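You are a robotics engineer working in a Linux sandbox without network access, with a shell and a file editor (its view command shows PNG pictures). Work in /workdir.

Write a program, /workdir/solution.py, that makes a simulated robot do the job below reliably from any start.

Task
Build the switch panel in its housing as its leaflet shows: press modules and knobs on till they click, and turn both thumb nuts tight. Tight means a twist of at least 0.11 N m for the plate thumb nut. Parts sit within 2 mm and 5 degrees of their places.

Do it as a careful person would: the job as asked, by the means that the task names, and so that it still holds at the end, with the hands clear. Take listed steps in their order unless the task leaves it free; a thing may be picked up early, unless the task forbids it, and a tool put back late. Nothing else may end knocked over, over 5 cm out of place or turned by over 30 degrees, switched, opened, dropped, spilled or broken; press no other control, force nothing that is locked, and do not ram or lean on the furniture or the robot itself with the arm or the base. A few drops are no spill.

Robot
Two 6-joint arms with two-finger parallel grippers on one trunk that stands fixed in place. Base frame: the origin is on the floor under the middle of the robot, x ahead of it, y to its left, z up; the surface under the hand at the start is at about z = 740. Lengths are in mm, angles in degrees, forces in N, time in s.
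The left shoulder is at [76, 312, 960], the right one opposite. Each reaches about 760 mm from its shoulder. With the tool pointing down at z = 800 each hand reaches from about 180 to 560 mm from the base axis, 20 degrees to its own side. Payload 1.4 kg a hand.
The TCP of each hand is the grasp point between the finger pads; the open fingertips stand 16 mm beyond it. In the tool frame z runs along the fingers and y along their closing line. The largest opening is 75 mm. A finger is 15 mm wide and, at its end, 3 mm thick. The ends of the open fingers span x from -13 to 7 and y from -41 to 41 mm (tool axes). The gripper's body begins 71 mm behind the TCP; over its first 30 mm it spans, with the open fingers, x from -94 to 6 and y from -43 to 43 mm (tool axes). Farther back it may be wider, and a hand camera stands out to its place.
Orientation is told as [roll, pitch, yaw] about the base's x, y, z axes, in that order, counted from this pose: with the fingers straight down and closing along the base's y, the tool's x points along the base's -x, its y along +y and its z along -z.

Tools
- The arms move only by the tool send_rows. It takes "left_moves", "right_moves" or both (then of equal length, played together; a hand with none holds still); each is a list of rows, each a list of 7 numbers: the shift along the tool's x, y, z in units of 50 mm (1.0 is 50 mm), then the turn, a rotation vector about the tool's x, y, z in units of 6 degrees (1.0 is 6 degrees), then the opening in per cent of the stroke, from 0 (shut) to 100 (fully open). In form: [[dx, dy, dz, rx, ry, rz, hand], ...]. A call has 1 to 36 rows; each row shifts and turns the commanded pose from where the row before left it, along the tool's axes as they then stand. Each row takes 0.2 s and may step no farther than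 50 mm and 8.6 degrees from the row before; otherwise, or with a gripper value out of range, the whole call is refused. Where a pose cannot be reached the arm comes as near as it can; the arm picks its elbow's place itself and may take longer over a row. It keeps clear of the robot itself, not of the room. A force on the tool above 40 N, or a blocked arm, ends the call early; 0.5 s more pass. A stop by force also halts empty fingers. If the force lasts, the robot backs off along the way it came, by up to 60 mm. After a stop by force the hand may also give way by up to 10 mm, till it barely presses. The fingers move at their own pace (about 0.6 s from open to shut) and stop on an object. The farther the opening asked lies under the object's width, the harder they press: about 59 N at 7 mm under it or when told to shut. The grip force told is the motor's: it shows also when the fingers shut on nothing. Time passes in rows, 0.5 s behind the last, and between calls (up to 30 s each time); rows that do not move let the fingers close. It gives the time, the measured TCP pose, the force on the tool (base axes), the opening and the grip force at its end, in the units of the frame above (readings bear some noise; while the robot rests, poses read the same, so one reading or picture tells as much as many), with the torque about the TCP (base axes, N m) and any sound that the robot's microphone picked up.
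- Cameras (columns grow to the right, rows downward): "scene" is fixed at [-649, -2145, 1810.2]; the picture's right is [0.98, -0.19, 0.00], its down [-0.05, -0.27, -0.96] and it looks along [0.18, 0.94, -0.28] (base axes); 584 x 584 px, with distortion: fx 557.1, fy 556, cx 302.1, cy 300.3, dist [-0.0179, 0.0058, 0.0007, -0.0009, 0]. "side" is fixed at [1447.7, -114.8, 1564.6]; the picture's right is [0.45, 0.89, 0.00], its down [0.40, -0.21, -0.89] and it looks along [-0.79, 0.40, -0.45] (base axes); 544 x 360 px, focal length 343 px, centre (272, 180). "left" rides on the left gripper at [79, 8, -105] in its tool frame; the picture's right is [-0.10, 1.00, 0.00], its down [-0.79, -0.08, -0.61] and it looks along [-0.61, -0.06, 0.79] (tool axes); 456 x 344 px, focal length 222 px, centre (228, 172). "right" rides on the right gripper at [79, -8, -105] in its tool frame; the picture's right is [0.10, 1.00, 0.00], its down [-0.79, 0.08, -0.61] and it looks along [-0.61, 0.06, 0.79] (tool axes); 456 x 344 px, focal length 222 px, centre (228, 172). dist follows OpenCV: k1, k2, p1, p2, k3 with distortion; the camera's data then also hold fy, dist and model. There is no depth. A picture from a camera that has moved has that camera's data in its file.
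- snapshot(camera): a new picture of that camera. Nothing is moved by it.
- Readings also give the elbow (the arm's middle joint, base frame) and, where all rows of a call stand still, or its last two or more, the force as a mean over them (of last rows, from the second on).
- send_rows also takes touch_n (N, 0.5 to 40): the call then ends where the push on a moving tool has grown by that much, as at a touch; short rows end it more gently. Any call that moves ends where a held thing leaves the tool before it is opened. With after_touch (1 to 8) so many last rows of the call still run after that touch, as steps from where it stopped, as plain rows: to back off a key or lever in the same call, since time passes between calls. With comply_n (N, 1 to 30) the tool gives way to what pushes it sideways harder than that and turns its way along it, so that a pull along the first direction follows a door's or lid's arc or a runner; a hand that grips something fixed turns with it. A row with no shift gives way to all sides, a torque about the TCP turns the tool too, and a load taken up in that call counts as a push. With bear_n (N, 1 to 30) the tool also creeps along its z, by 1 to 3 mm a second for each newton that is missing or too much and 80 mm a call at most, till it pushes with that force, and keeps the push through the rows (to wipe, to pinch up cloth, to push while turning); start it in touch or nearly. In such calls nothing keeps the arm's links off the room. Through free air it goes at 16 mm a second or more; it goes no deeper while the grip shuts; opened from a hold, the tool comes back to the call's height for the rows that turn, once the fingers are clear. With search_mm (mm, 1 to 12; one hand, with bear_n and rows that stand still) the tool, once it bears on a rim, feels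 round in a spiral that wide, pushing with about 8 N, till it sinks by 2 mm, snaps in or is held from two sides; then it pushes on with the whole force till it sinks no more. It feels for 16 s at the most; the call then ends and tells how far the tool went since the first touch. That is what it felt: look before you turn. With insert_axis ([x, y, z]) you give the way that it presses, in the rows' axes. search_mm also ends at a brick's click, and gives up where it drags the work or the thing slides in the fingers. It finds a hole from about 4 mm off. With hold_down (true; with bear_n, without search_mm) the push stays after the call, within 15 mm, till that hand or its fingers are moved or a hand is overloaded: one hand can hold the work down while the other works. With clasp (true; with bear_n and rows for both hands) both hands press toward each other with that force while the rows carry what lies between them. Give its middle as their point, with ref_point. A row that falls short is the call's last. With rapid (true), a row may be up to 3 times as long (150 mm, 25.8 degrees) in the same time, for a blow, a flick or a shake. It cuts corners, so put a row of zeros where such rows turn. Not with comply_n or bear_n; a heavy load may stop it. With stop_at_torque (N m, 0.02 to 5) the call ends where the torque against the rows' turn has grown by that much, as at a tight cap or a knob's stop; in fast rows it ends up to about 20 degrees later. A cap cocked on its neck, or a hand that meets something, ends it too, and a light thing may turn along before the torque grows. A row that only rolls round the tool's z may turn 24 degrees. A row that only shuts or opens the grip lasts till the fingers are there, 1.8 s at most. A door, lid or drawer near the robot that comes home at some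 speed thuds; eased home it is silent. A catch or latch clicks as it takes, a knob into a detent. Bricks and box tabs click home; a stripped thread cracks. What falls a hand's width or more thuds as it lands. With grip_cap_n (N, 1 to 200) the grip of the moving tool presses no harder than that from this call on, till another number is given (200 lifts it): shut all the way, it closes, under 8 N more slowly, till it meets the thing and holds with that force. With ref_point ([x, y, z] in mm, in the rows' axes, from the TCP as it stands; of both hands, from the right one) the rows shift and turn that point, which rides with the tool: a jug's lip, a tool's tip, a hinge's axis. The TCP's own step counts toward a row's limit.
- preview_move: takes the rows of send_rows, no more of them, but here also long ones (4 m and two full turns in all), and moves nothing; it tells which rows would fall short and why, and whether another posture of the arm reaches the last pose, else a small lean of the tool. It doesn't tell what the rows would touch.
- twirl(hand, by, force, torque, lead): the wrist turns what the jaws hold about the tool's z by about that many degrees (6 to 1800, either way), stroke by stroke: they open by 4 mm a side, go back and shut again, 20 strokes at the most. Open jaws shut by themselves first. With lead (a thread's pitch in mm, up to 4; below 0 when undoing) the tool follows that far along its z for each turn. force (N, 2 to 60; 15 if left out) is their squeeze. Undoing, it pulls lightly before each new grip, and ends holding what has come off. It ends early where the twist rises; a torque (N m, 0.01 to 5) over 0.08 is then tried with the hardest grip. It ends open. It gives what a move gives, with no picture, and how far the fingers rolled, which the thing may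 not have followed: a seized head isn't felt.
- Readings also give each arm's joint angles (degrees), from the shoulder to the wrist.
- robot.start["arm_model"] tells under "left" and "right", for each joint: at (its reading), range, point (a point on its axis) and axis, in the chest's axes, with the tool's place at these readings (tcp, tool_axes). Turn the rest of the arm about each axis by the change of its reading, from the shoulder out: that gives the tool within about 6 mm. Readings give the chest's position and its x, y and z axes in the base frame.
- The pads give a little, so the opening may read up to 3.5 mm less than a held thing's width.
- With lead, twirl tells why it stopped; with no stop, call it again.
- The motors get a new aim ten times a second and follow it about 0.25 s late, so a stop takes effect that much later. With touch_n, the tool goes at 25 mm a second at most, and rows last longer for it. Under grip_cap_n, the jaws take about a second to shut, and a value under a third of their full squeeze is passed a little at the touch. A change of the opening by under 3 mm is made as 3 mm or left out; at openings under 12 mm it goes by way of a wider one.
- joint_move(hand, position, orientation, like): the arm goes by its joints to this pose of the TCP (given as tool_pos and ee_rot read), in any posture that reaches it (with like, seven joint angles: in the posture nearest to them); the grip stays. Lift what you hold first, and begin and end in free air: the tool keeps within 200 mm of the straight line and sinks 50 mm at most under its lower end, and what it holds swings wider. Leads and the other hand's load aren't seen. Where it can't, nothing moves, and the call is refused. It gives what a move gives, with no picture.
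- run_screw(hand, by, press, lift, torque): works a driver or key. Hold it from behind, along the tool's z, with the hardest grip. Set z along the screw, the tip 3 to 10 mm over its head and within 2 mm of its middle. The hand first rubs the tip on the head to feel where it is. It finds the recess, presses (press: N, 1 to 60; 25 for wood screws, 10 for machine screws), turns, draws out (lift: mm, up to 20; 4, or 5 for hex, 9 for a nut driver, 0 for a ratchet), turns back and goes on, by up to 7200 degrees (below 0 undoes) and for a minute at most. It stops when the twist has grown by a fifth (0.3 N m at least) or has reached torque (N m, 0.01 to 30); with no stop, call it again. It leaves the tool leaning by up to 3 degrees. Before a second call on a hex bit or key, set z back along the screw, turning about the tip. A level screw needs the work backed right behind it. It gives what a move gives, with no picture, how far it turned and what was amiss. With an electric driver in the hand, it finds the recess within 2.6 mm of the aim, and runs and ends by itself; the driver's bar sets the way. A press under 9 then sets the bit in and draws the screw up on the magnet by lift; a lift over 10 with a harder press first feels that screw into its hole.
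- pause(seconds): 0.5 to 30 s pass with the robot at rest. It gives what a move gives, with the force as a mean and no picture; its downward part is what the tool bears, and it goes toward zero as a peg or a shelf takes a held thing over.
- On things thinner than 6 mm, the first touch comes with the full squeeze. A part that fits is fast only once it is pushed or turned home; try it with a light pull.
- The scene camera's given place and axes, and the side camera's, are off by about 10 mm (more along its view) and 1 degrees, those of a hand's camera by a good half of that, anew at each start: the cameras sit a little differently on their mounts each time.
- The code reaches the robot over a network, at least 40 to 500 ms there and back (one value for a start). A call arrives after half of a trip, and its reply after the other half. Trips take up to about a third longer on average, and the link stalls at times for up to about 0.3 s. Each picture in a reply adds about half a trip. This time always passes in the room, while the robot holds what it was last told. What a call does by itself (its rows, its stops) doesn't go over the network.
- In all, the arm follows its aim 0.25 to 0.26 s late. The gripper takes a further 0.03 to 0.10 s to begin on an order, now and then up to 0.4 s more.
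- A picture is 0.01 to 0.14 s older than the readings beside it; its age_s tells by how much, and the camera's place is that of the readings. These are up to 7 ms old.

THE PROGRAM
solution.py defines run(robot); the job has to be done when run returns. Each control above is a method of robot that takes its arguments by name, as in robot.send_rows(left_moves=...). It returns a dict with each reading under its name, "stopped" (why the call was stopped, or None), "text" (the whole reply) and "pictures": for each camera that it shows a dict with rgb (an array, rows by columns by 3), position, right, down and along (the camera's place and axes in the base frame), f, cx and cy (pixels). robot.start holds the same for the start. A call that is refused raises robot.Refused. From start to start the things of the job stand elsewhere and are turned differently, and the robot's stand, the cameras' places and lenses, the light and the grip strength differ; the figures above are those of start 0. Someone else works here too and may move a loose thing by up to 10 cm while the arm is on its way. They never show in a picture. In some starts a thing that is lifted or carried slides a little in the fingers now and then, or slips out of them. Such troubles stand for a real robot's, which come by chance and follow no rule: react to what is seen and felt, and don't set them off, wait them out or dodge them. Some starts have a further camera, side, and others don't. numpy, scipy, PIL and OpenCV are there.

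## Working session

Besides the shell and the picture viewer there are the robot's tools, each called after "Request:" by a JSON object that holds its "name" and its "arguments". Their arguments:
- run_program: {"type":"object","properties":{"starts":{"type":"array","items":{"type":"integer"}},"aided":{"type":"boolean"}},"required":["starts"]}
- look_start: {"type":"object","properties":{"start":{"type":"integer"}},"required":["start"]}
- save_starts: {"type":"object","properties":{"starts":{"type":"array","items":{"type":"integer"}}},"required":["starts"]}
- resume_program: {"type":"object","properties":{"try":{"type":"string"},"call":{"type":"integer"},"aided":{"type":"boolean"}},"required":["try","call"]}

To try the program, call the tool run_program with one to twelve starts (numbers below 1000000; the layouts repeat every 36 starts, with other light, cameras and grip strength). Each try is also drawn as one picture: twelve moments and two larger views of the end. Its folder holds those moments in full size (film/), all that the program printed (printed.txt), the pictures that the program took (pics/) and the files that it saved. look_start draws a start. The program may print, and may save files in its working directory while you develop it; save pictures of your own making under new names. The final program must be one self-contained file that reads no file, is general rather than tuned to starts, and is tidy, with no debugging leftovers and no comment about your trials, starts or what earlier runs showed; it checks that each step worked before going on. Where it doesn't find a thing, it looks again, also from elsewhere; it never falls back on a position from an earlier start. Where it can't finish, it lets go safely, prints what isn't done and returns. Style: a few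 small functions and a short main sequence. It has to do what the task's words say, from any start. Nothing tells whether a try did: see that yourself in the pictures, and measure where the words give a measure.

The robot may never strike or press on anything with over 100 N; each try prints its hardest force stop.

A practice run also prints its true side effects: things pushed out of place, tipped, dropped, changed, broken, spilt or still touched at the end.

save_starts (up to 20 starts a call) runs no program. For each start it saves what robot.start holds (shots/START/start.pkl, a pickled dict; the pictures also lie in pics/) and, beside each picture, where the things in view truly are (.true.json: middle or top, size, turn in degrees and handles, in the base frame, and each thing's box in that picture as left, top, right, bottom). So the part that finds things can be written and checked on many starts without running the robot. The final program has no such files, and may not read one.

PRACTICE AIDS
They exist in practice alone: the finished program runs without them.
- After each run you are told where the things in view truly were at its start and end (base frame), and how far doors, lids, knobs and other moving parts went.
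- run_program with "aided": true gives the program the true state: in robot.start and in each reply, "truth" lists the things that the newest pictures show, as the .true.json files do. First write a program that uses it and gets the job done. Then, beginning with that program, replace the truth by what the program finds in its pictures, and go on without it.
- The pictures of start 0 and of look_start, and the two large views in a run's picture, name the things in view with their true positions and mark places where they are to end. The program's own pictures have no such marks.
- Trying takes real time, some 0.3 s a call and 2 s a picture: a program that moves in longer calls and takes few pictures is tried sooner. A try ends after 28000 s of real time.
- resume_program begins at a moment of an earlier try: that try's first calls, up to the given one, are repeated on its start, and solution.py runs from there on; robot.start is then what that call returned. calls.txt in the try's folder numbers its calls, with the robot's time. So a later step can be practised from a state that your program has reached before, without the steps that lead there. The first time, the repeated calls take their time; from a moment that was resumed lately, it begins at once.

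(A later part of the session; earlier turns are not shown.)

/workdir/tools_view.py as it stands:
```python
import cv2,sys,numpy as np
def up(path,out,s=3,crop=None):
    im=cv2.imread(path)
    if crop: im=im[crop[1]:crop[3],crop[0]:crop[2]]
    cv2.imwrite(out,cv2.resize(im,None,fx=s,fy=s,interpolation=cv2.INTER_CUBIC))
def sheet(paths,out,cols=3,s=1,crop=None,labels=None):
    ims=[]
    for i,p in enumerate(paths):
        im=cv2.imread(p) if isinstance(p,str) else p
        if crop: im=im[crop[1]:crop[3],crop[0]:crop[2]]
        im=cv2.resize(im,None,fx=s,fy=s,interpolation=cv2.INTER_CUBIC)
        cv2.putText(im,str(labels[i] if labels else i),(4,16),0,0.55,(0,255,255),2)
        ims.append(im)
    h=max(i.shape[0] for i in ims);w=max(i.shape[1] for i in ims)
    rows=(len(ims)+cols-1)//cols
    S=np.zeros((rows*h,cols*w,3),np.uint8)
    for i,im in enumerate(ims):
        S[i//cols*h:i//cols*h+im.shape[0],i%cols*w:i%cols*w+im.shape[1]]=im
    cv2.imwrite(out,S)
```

View /workdir/v/a.png

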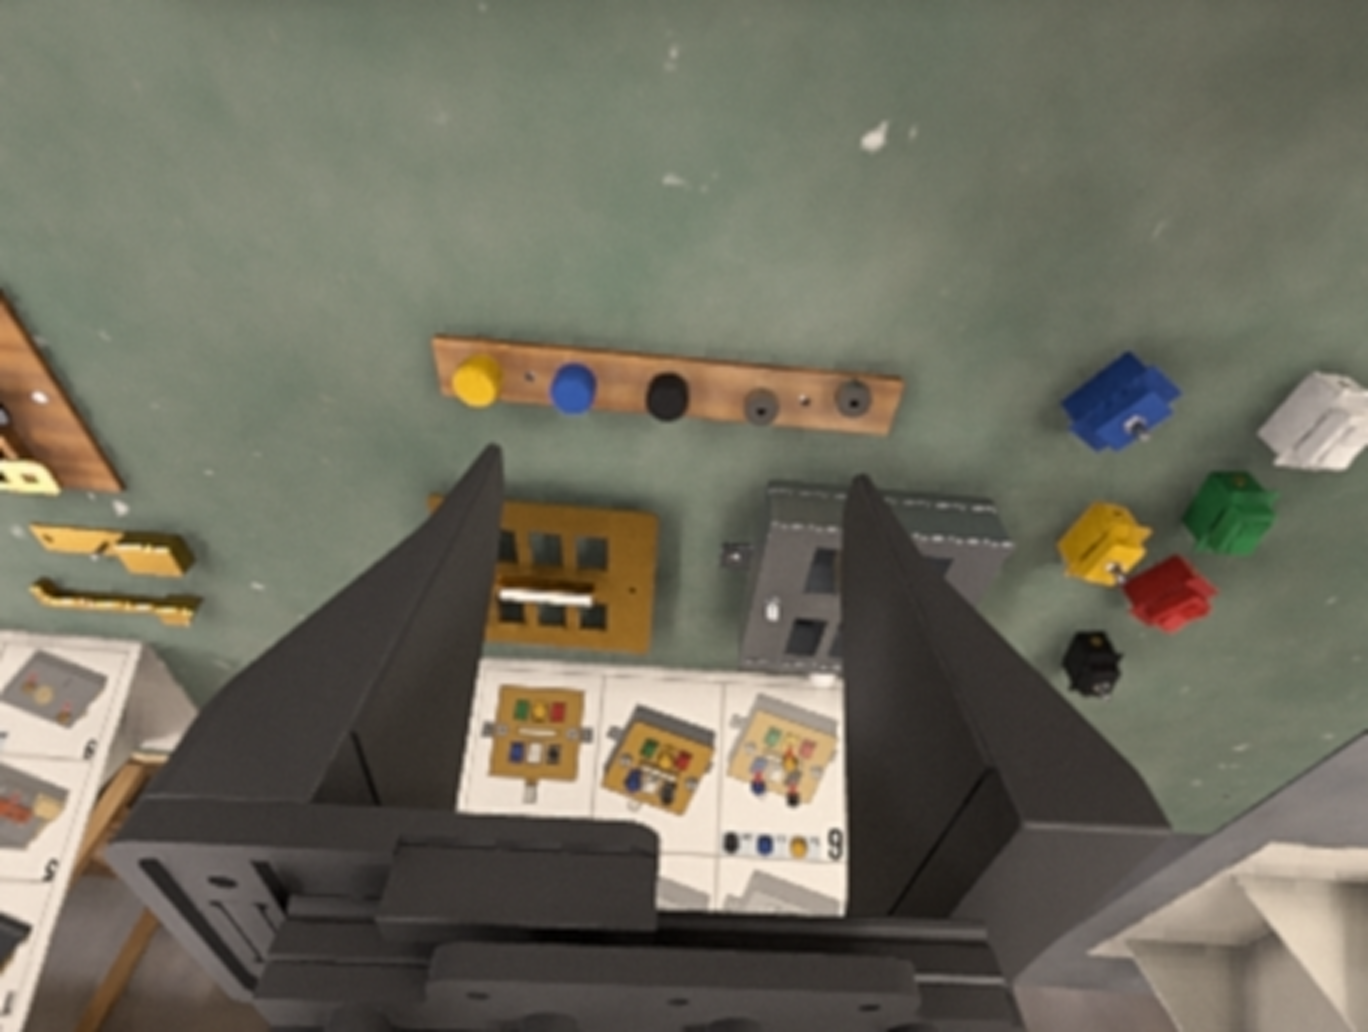

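View /workdir/v/b.png

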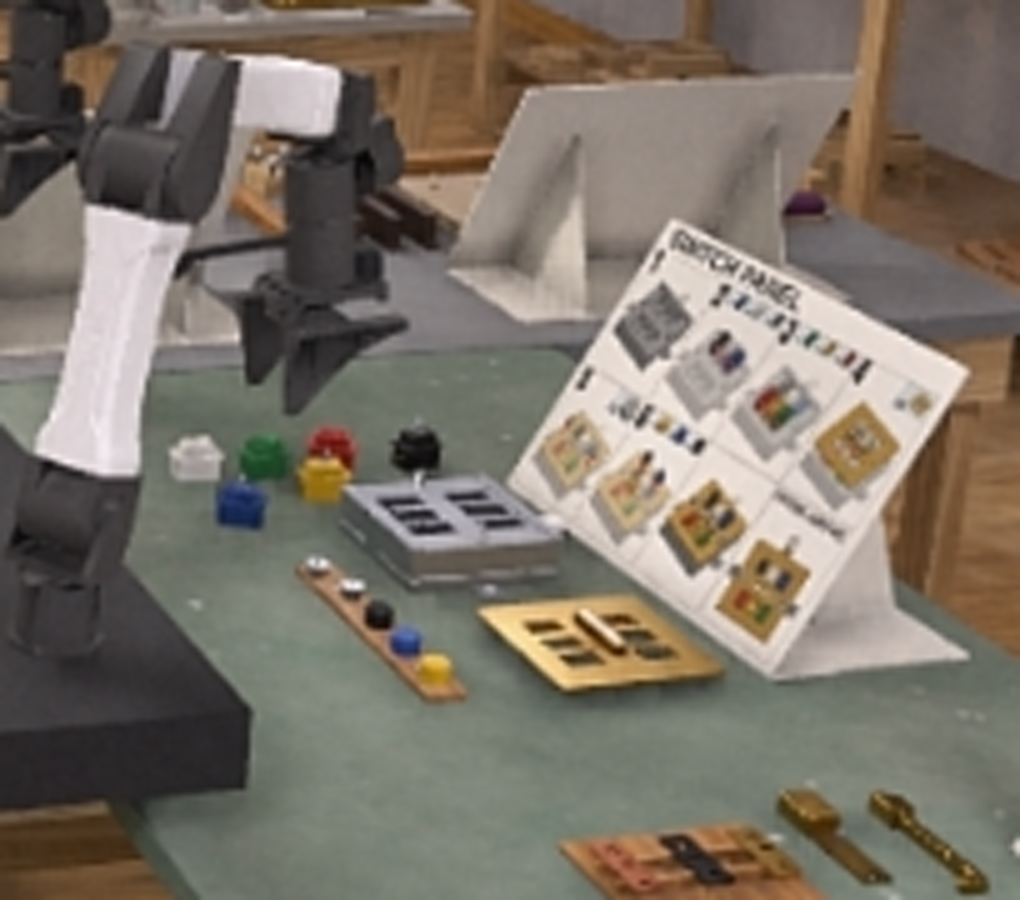

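View /workdir/v/c.png

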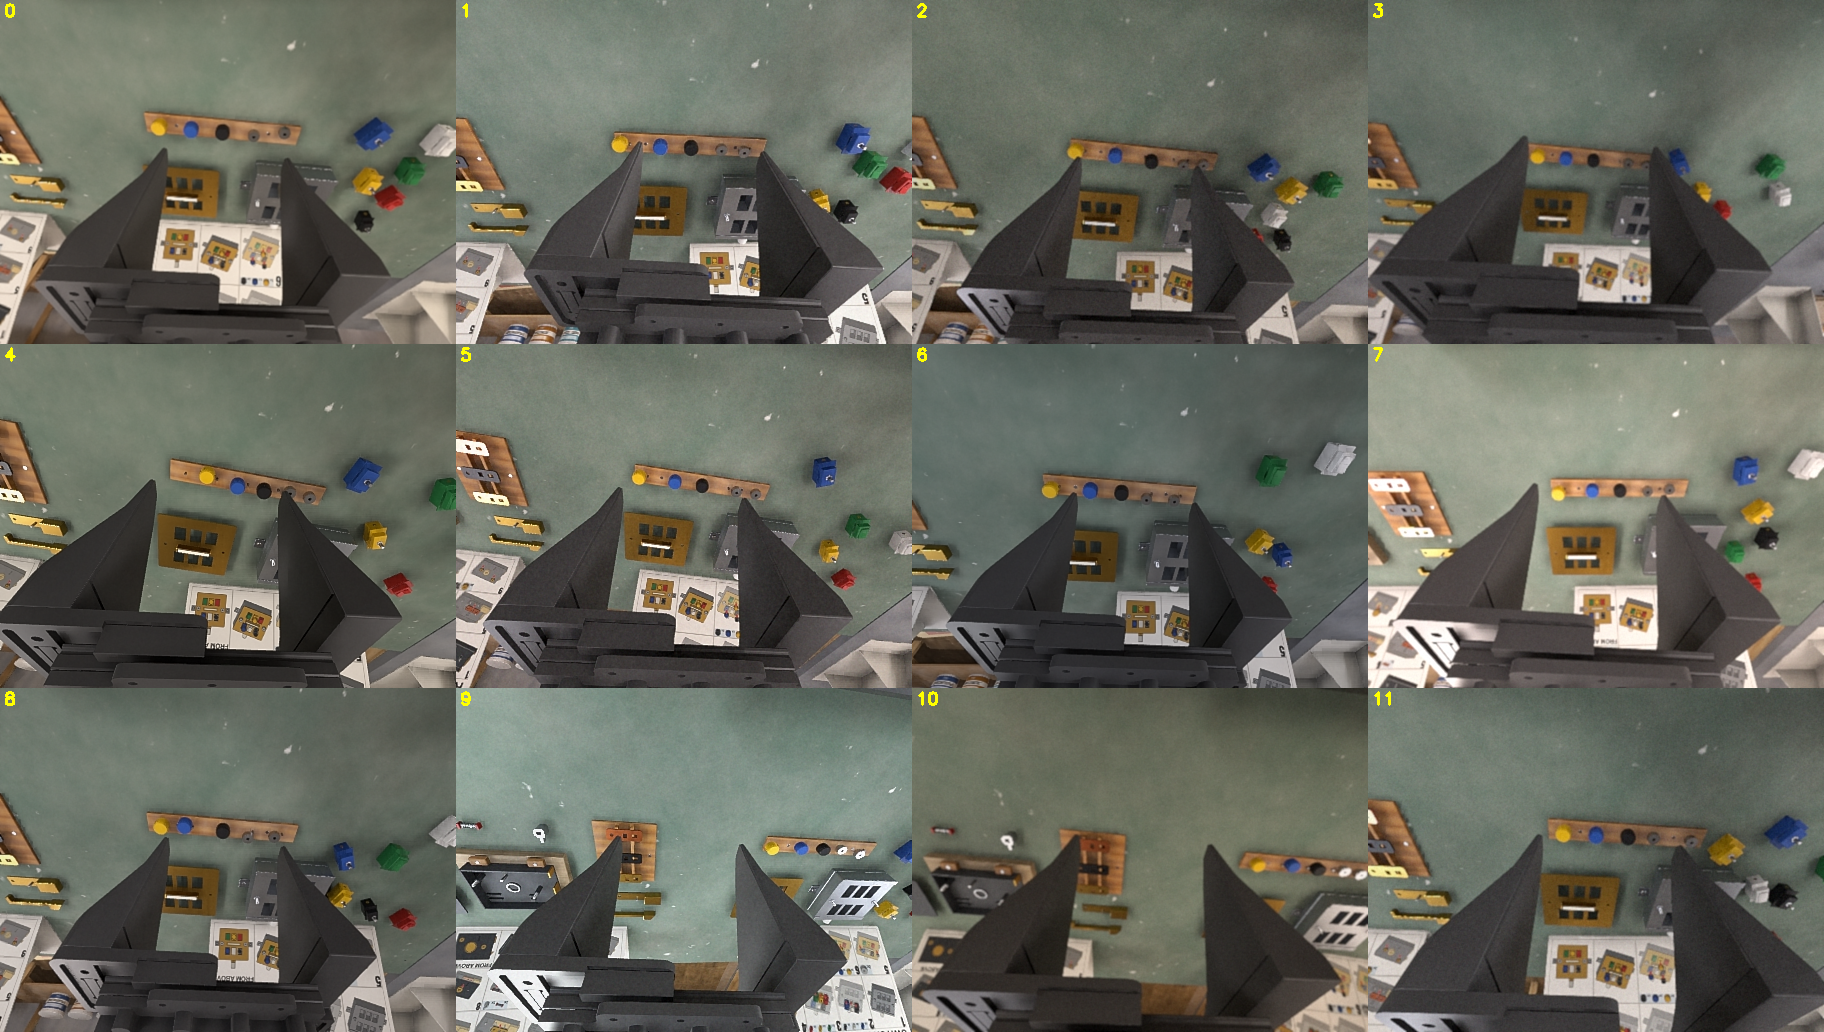

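```bash
cd /workdir; python3 -c "
from tools_view import *
sheet(['shots/%d/pics/000_right.png'%i for i in range(12,24)],'v/c.png',4,labels=range(12,24))
sheet(['shots/%d/pics/000_right.png'%i for i in range(24,36)],'v/d.png',4,labels=range(24,36))
"
python3 -c "
import json,pickle,os
for s in range(36):
    T={}
    for c in ['right','left','scene','side']:
        try:
            for t in json.load(open(f'shots/{s}/pics/000_{c}.true.json'))['things']: T[(t['name'],tuple(t['centre']))]=t
        except Exception as e: pass
    st=pickle.load(open(f'shots/{s}/start.pkl','rb'))
    o=''
    for k,t in T.items():
        n=t['name']
        if 'module' in n or 'cover' in n: o+=' %s(%d,%d,%d)'%(n[:3],t['centre'][0],t['centre'][1],t['yaw'])
    print(s,o, 'side' in st['pictures'])
    o=''
    for k,t in T.items():
        n=t['name']
        if 'knob' in n or 'nut' in n: o+=' %s(%d,%d,%d,%d)'%(n[:3],t['centre'][0],t['centre'][1],t['centre'][2],t['yaw'])
    print('   ',o, st['left_tool_pos'],st['right_tool_pos'],st['chest position'],round(st['right']['f']),round(st['left']['f']), st['right'].get('dist'))
"
```

```text
0  bra(590,-185,-90) bla(630,231,-81) whi(404,245,-94) blu(402,132,-121) red(545,242,-122) yel(505,175,-99) gre(471,237,-83) TrueTraceback (most recent call last):
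  File "<string>", line 19, in <module>
    print('   ',o, st['left_tool_pos'],st['right_tool_pos'],st['chest position'],round(st['right']['f']),round(st['left']['f']), st['right'].get('dist'))
                                                                                       ~~^^^^^^^^^
KeyError: 'right'
```

View /workdir/v/c.png

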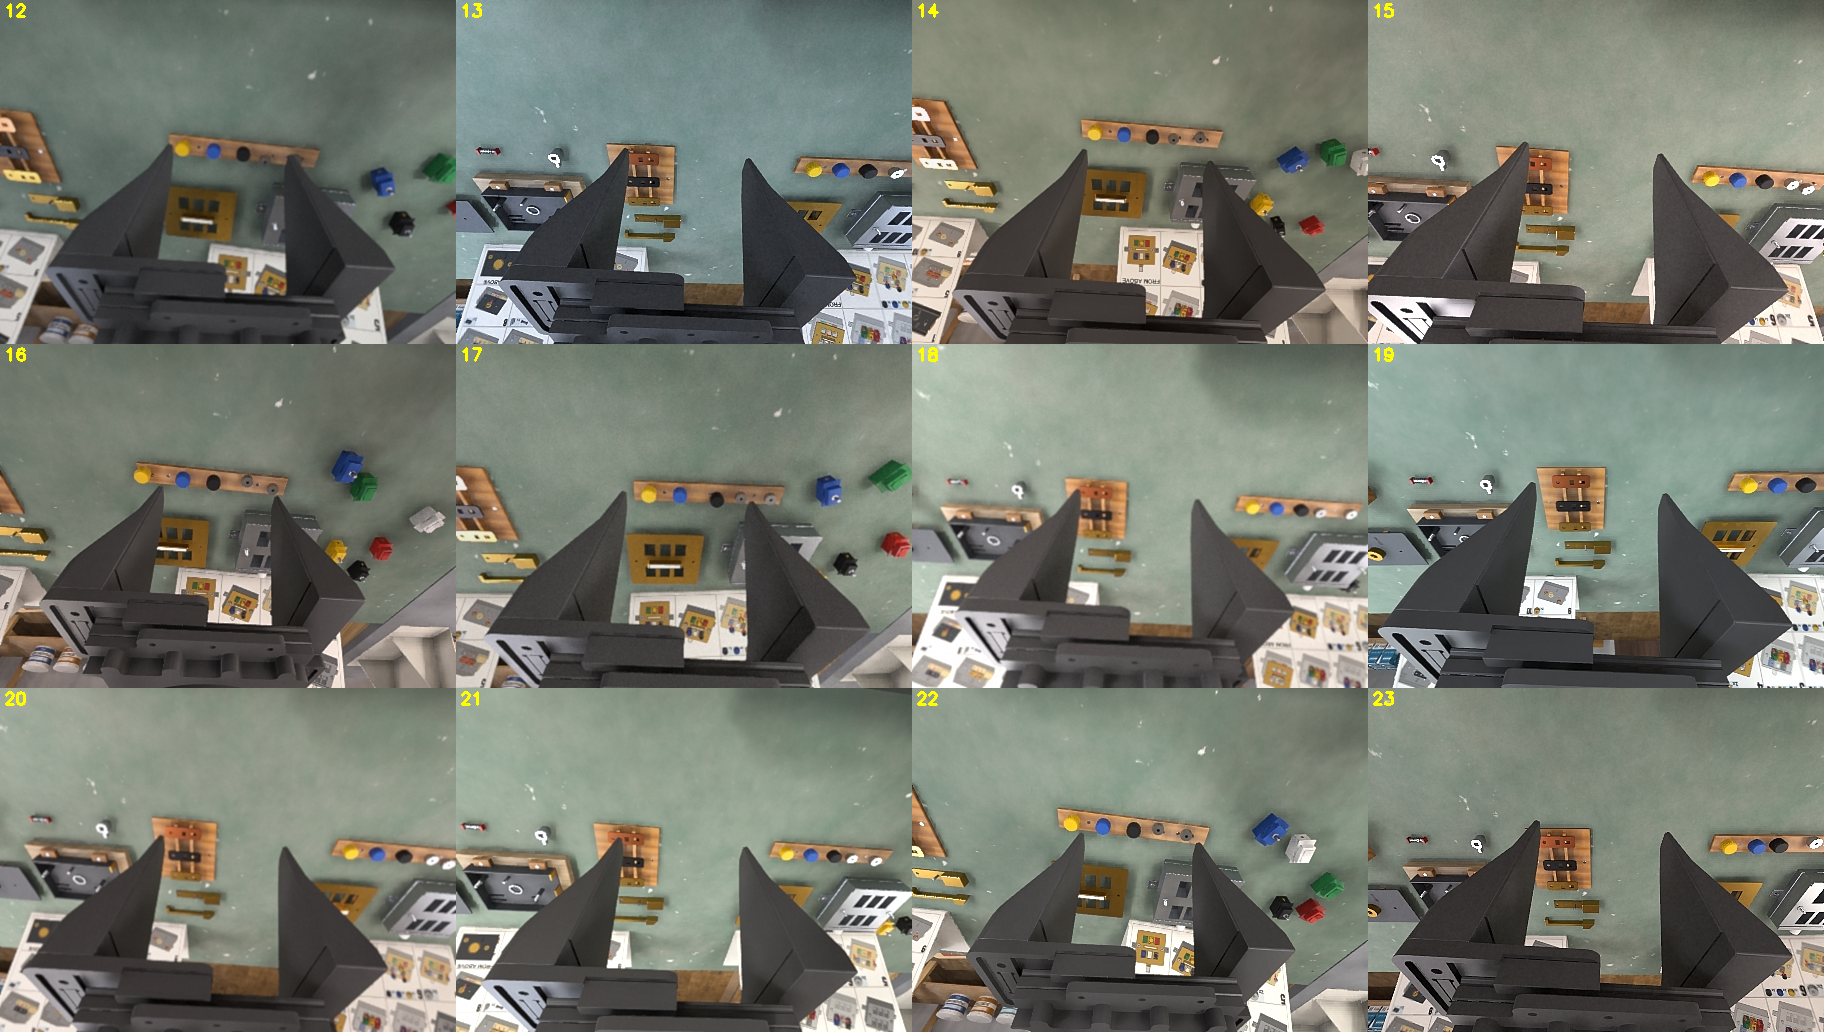

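View /workdir/v/d.png

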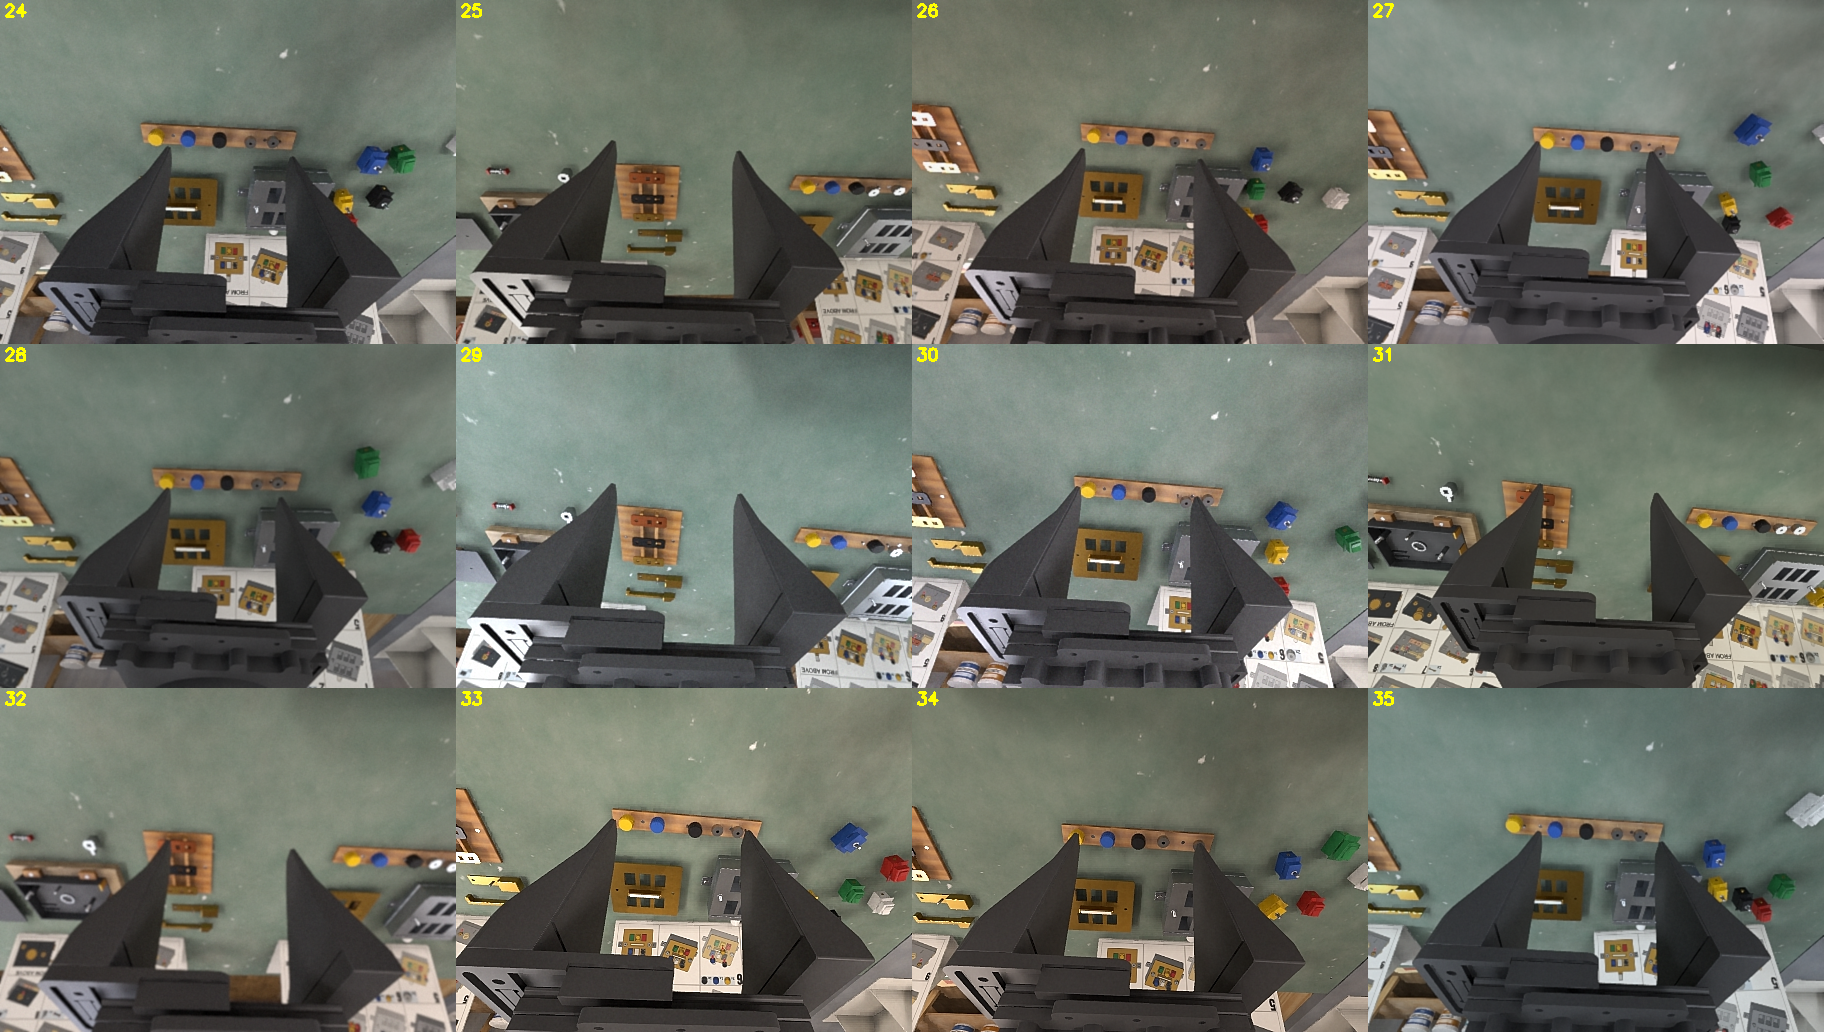

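```bash
cd /workdir; python3 -c "
import json,pickle,os
for s in range(36):
    T={}
    for c in ['right','left','scene','side']:
        try:
            for t in json.load(open(f'shots/{s}/pics/000_{c}.true.json'))['things']: T[(t['name'],tuple(t['centre']))]=t
        except Exception as e: pass
    st=pickle.load(open(f'shots/{s}/start.pkl','rb'))
    o=''
    for k,t in T.items():
        n=t['name']
        if 'module' in n or 'cover' in n: o+=' %s(%d,%d,%d)'%(n[:3],t['centre'][0],t['centre'][1],t['yaw'])
    print(s,o, 'side' in st['pictures'])
    o=''
    for k,t in T.items():
        n=t['name']
        if 'knob' in n or 'nut' in n: o+=' %s(%d,%d,%d)'%(n[:3],t['centre'][0],t['centre'][1],t['centre'][2])
    P=st['pictures']
    print('   ',o, [round(x) for x in st['left_tool_pos']],[round(x) for x in st['right_tool_pos']],round(P['right']['f']),round(P['left']['f']), P['right'].get('dist'))
"
```

```text
0  bra(590,-185,-90) bla(630,231,-81) whi(404,245,-94) blu(402,132,-121) red(545,242,-122) yel(505,175,-99) gre(471,237,-83) True
     pla(415,-9,755) pla(425,-58,755) bla(425,-110,756) blu(425,-162,756) yel(425,-214,756) [258, 473, 974] [315, -107, 977] 222 222 None
1  bra(590,-185,-90) bla(567,235,-83) whi(405,293,-106) blu(394,158,-88) red(478,294,-102) yel(540,165,-61) gre(444,217,-94) True
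     pla(427,-19,755) pla(425,-58,755) bla(425,-110,756) blu(425,-162,756) yel(423,-229,756) [292, 159, 1029] [310, -122, 978] 222 222 None
2  bra(590,-185,-90) bla(614,240,-70) whi(535,180,-99) blu(420,104,-126) red(619,177,-59) yel(466,181,-114) gre(445,244,-81) True
     pla(425,-6,755) pla(430,-41,755) bla(430,-98,756) blu(425,-162,756) yel(423,-230,756) [292, 160, 977] [304, -133, 977] 222 222 None
3  bra(640,-185,-90) bla(714,146,-99) whi(523,314,-58) blu(461,56,-53) red(589,207,-92) yel(540,134,-86) gre(452,243,-95) True
     pla(475,-6,755) pla(473,-43,755) bla(475,-110,756) blu(475,-162,756) yel(475,-214,756) [291, 161, 976] [301, -140, 1000] 222 222 None
4  bra(590,-135,-90) bla(642,184,-125) whi(449,378,-59) blu(371,105,-100) red(602,324,-122) yel(479,193,-66) gre(376,254,-67) True
     pla(425,44,755) pla(422,9,755) bla(429,-33,756) blu(428,-77,756) yel(418,-129,756) [243, 485, 974] [317, -102, 978] 222 222 None
5  bra(590,-185,-90) bla(658,226,-73) whi(491,348,-70) blu(362,96,-68) red(632,297,-108) yel(545,208,-70) gre(466,227,-73) True
     pla(425,-6,755) pla(426,-44,755) bla(425,-110,756) blu(425,-162,756) yel(426,-229,756) [260, 470, 974] [296, -150, 1024] 222 222 None
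6  bra(590,-185,-90) bla(638,179,-78) whi(332,222,-91) blu(548,243,-68) red(658,259,-102) yel(513,176,-108) gre(362,129,-88) True
     pla(431,-18,755) pla(432,-66,755) bla(425,-110,756) blu(425,-162,756) yel(429,-227,756) [254, 471, 995] [317, -100, 977] 222 222 None
7  bra(590,-185,-90) bla(543,224,-87) whi(369,218,-100) blu(383,112,-76) red(695,259,-73) yel(470,172,-129) gre(584,169,-81) True
     pla(421,-18,755) pla(425,-58,755) bla(425,-110,756) blu(425,-162,756) yel(431,-226,756) [263, 465, 998] [293, -158, 1021] 222 222 None
8  bra(590,-185,-90) bla(603,240,-61) whi(389,275,-108) blu(459,118,-62) red(630,336,-112) yel(562,153,-105) gre(453,209,-100) True
     pla(427,-20,755) pla(433,-66,755) bla(425,-110,756) blu(420,-175,756) yel(425,-214,756) [260, 469, 978] [313, -113, 977] 222 222 None
9  bra(590,-185,-90) bla(542,231,-124) whi(379,226,-100) blu(419,105,-114) red(639,335,-89) yel(621,197,-112) gre(341,124,-100) True
     pla(431,-20,755) pla(422,-70,755) bla(425,-110,756) blu(425,-162,756) yel(429,-228,756) [264, 459, 975] [260, -465, 1022] 222 222 None
10  bra(590,-185,-90) bla(597,219,-78) whi(481,294,-65) blu(401,112,-60) red(554,325,-93) yel(516,145,-65) gre(489,210,-72) True
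     pla(425,-6,755) pla(421,-43,755) bla(423,-94,756) blu(420,-147,756) yel(425,-214,756) [259, 471, 973] [266, -454, 1004] 222 222 None
11  bra(590,-135,-90) bla(539,268,-100) whi(522,207,-67) blu(398,190,-118) red(693,336,-65) yel(437,108,-121) gre(464,317,-68) True
     pla(425,44,755) pla(423,-19,755) bla(425,-60,756) blu(425,-112,756) yel(425,-164,756) [331, 215, 977] [313, -113, 978] 222 222 None
12  bra(590,-185,-90) bla(549,231,-81) whi(360,277,-84) blu(452,144,-59) red(488,322,-111) yel(632,195,-60) gre(412,227,-98) True
     pla(425,-20,755) pla(433,-71,755) bla(425,-110,756) blu(425,-161,756) yel(425,-214,756) [312, 117, 978] [307, -125, 977] 222 222 None
13  bra(590,-185,-90) bla(636,258,-100) whi(417,324,-128) blu(441,154,-110) red(539,314,-56) yel(614,168,-92) gre(355,164,-69) True
     pla(424,-7,755) pla(425,-58,755) bla(425,-110,756) blu(425,-162,756) yel(425,-214,756) [301, 141, 978] [265, -457, 974] 222 222 None
14  bra(590,-185,-90) bla(658,244,-61) whi(444,314,-62) blu(451,171,-125) red(647,328,-124) yel(582,165,-103) gre(428,238,-62) True
     pla(418,-24,755) pla(424,-72,755) bla(425,-110,756) blu(425,-162,756) yel(425,-214,756) [251, 473, 975] [300, -142, 1013] 222 222 None
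15  bra(590,-185,-90) bla(573,234,-108) whi(480,179,-62) blu(394,148,-93) red(528,334,-67) yel(603,163,-96) gre(492,275,-102) True
     pla(434,-21,755) pla(425,-58,755) bla(425,-110,756) blu(425,-162,756) yel(425,-214,756) [251, 473, 1004] [271, -448, 973] 222 222 None
16  bra(590,-185,-90) bla(636,266,-102) whi(461,319,-116) blu(369,105,-92) red(552,275,-79) yel(571,177,-89) gre(403,153,-83) True
     pla(425,-6,755) pla(414,-53,755) bla(425,-110,756) blu(425,-162,756) yel(423,-228,756) [263, 459, 997] [312, -114, 977] 222 222 None
17  bra(590,-135,-90) bla(588,265,-85) whi(336,311,-129) blu(406,140,-69) red(526,343,-77) yel(642,214,-107) gre(374,233,-124) True
     pla(425,44,755) pla(425,-8,755) bla(432,-48,756) blu(425,-112,756) yel(425,-164,756) [303, 136, 978] [309, -120, 977] 222 222 None
18  bra(590,-185,-90) bla(645,132,-120) whi(397,209,-65) blu(373,119,-107) red(639,315,-107) yel(469,158,-79) gre(563,219,-82) True
     pla(425,-6,755) pla(427,-71,755) bla(425,-110,756) blu(425,-162,756) yel(425,-214,756) [257, 468, 975] [266, -456, 1021] 222 222 None
19  bra(590,-135,-90) bla(640,315,-89) whi(362,238,-85) blu(427,139,-58) red(567,372,-83) yel(659,206,-112) gre(488,313,-69) True
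     pla(423,28,755) pla(425,-8,755) bla(425,-60,756) blu(425,-111,756) yel(425,-164,756) [338, 201, 977] [282, -434, 997] 222 222 None
20  bra(590,-185,-90) bla(540,241,-101) whi(388,282,-97) blu(432,152,-64) red(489,296,-102) yel(516,166,-112) gre(556,295,-84) True
     pla(432,-21,755) pla(425,-58,755) bla(425,-110,756) blu(425,-162,756) yel(425,-214,756) [252, 478, 974] [274, -448, 1002] 222 222 None
21  bra(590,-185,-90) bla(639,223,-67) whi(431,175,-71) blu(369,93,-54) red(506,325,-85) yel(642,148,-97) gre(442,269,-66) True
     pla(428,-17,755) pla(425,-73,755) bla(425,-110,756) blu(426,-161,756) yel(425,-214,756) [300, 144, 977] [267, -453, 1012] 222 222 None
22  bra(590,-185,-90) bla(572,231,-85) whi(421,185,-79) blu(391,115,-116) red(571,297,-112) yel(603,146,-110) gre(496,287,-106) True
     pla(421,-20,755) pla(416,-70,755) bla(425,-110,756) blu(425,-162,756) yel(425,-214,756) [255, 476, 996] [316, -105, 977] 222 222 None
23  bra(590,-185,-90) bla(668,257,-65) whi(499,304,-56) blu(464,130,-52) red(577,289,-122) yel(634,165,-78) gre(455,243,-77) True
     pla(425,-6,755) pla(414,-65,755) bla(422,-124,756) blu(425,-162,756) yel(425,-214,756) [255, 469, 974] [268, -454, 1002] 222 222 None
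24  bra(590,-185,-90) bla(544,230,-98) whi(404,314,-95) blu(452,166,-93) red(634,199,-85) yel(560,158,-75) gre(446,220,-69) True
     pla(422,-21,755) pla(425,-58,755) bla(425,-110,756) blu(425,-162,756) yel(425,-214,756) [297, 148, 978] [313, -111, 977] 222 222 None
25  bra(640,-135,-90) bla(694,284,-92) whi(518,342,-107) blu(480,115,-67) red(599,391,-71) yel(557,231,-79) gre(472,266,-69) True
     pla(475,30,755) pla(481,-23,755) bla(475,-60,756) blu(475,-112,756) yel(475,-164,756) [338, 205, 977] [275, -441, 974] 222 222 None
26  bra(590,-185,-90) bla(538,239,-105) whi(548,359,-91) blu(453,130,-86) red(657,219,-70) yel(633,164,-92) gre(535,153,-80) True
     pla(425,-6,755) pla(425,-58,755) bla(425,-110,756) blu(425,-162,756) yel(425,-214,756) [259, 462, 974] [299, -144, 1026] 222 222 None
27  bra(590,-185,-90) bla(634,220,-80) whi(368,274,-122) blu(377,131,-108) red(603,327,-113) yel(562,178,-55) gre(473,201,-63) True
     pla(434,-12,755) pla(425,-58,755) bla(425,-110,756) blu(425,-162,756) yel(425,-214,756) [258, 469, 974] [298, -146, 977] 222 222 None
28  bra(590,-185,-90) bla(567,235,-86) whi(396,272,-126) blu(463,173,-96) red(560,290,-81) yel(640,158,-86) gre(379,116,-73) True
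     pla(421,-22,755) pla(425,-58,755) bla(425,-110,756) blu(425,-162,756) yel(425,-214,756) [292, 160, 1001] [307, -123, 977] 222 222 None
29  bra(640,-135,-90) bla(500,171,-70) whi(420,217,-81) blu(413,135,-116) red(648,362,-80) yel(640,216,-80) gre(508,309,-65) True
     pla(475,44,755) pla(484,7,755) bla(477,-36,756) blu(475,-112,756) yel(475,-164,756) [240, 488, 975] [281, -433, 973] 222 222 None
30  bra(590,-185,-90) whi(398,301,-70) blu(445,136,-104) red(651,233,-74) yel(536,169,-83) gre(487,293,-53) True
     pla(425,-6,755) pla(433,-43,755) bla(425,-110,756) blu(425,-162,756) yel(425,-214,756) [253, 478, 973] [306, -130, 978] 222 222 None
31  bra(590,-185,-90) bla(643,263,-113) whi(378,266,-69) blu(430,173,-112) red(563,263,-88) yel(629,191,-107) gre(462,278,-125) True
     pla(421,-22,755) pla(425,-58,755) bla(424,-95,756) blu(425,-162,756) yel(425,-214,756) [250, 479, 1013] [274, -445, 974] 222 222 None
32  bra(590,-185,-90) bla(673,203,-57) whi(340,180,-123) blu(433,147,-92) red(461,298,-118) yel(562,186,-54) gre(564,273,-110) True
     pla(430,-20,755) pla(425,-58,755) bla(424,-96,756) blu(425,-162,756) yel(425,-214,756) [336, 205, 977] [271, -448, 974] 222 222 None
33  bra(590,-185,-90) bla(647,269,-59) whi(576,342,-78) blu(420,179,-116) red(480,307,-68) yel(588,178,-76) gre(547,256,-87) True
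     pla(425,-22,755) pla(425,-58,755) bla(429,-96,756) blu(425,-162,756) yel(425,-214,756) [250, 475, 1011] [306, -128, 998] 222 222 None
34  bra(590,-185,-90) bla(654,206,-80) whi(469,326,-104) blu(455,165,-78) red(544,254,-89) yel(558,179,-118) gre(407,236,-96) True
     pla(425,-6,755) pla(421,-69,755) bla(425,-110,756) blu(425,-162,756) yel(425,-214,756) [311, 124, 998] [313, -111, 978] 222 222 None
35  bra(590,-185,-90) bla(567,230,-75) whi(361,240,-116) blu(455,122,-76) red(596,288,-66) yel(542,165,-70) gre(525,292,-81) True
     pla(425,-20,755) pla(425,-58,755) bla(425,-110,756) blu(425,-162,756) yel(419,-228,756) [251, 473, 974] [316, -101, 978] 222 222 None
```

Request:
{"name": "look_start", "arguments": {"start": 9}}

```text
time: 0.0
left_tool_pos: [263.6, 458.9, 974.9]
left_ee_rot: [0.0, 0.9, 0.6]
left_wrist_force: [-0.3, -0.6, 0.1]
left_moment: [0.04, -0.01, 0.0]
left_grip_width: 75.0
left_finger_force: 0.2
left_joint angles: [-32.5, 5.5, 0.0, 100.1, 75.1, 90.5, -31.9]
left_elbow: [99.0, 323.8, 1223.0]
right_tool_pos: [260.4, -465.1, 1021.6]
right_ee_rot: [-0.6, 0.2, -0.5]
right_wrist_force: [0.4, 0.3, 0.7]
right_moment: [-0.02, 0.0, 0.01]
right_grip_width: 75.0
right_finger_force: 0.0
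right_joint angles: [-33.8, 5.5, 0.0, 89.4, 85.0, 90.6, -33.3]
right_elbow: [96.8, -325.1, 1223.0]
chest position: [0.0, -0.1, 960.1]
chest axes: [[1.0, -0.0004, 0.0], [0.0004, 1.0, 0.0], [0.0, 0.0, 1.0]]
pictures: runs/003_start9/pics/000_scene.png, runs/003_start9/pics/000_right.png, runs/003_start9/pics/000_left.png, runs/003_start9/pics/000_side.png
```

View /workdir/runs/003_start9/pics/000_side.png

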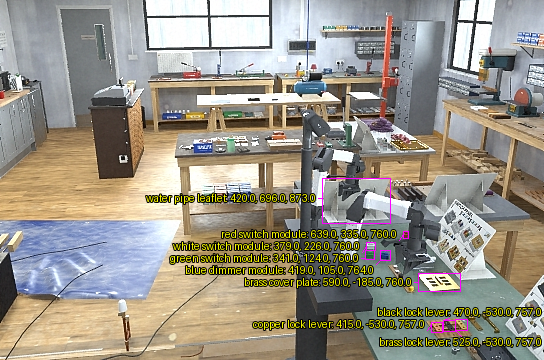

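```bash
cd /workdir; python3 -c "
from tools_view import *
sheet(['shots/%d/pics/000_side.png'%i for i in range(12)],'v/c.png',3)
sheet(['shots/%d/pics/000_left.png'%i for i in range(12)],'v/d.png',4)
"; ls -R runs
```

```text
runs:
003_start9

runs/003_start9:
pics

runs/003_start9/pics:
000_left.json
000_left.png
000_right.json
000_right.png
000_scene.json
000_scene.png
000_side.json
000_side.png
```

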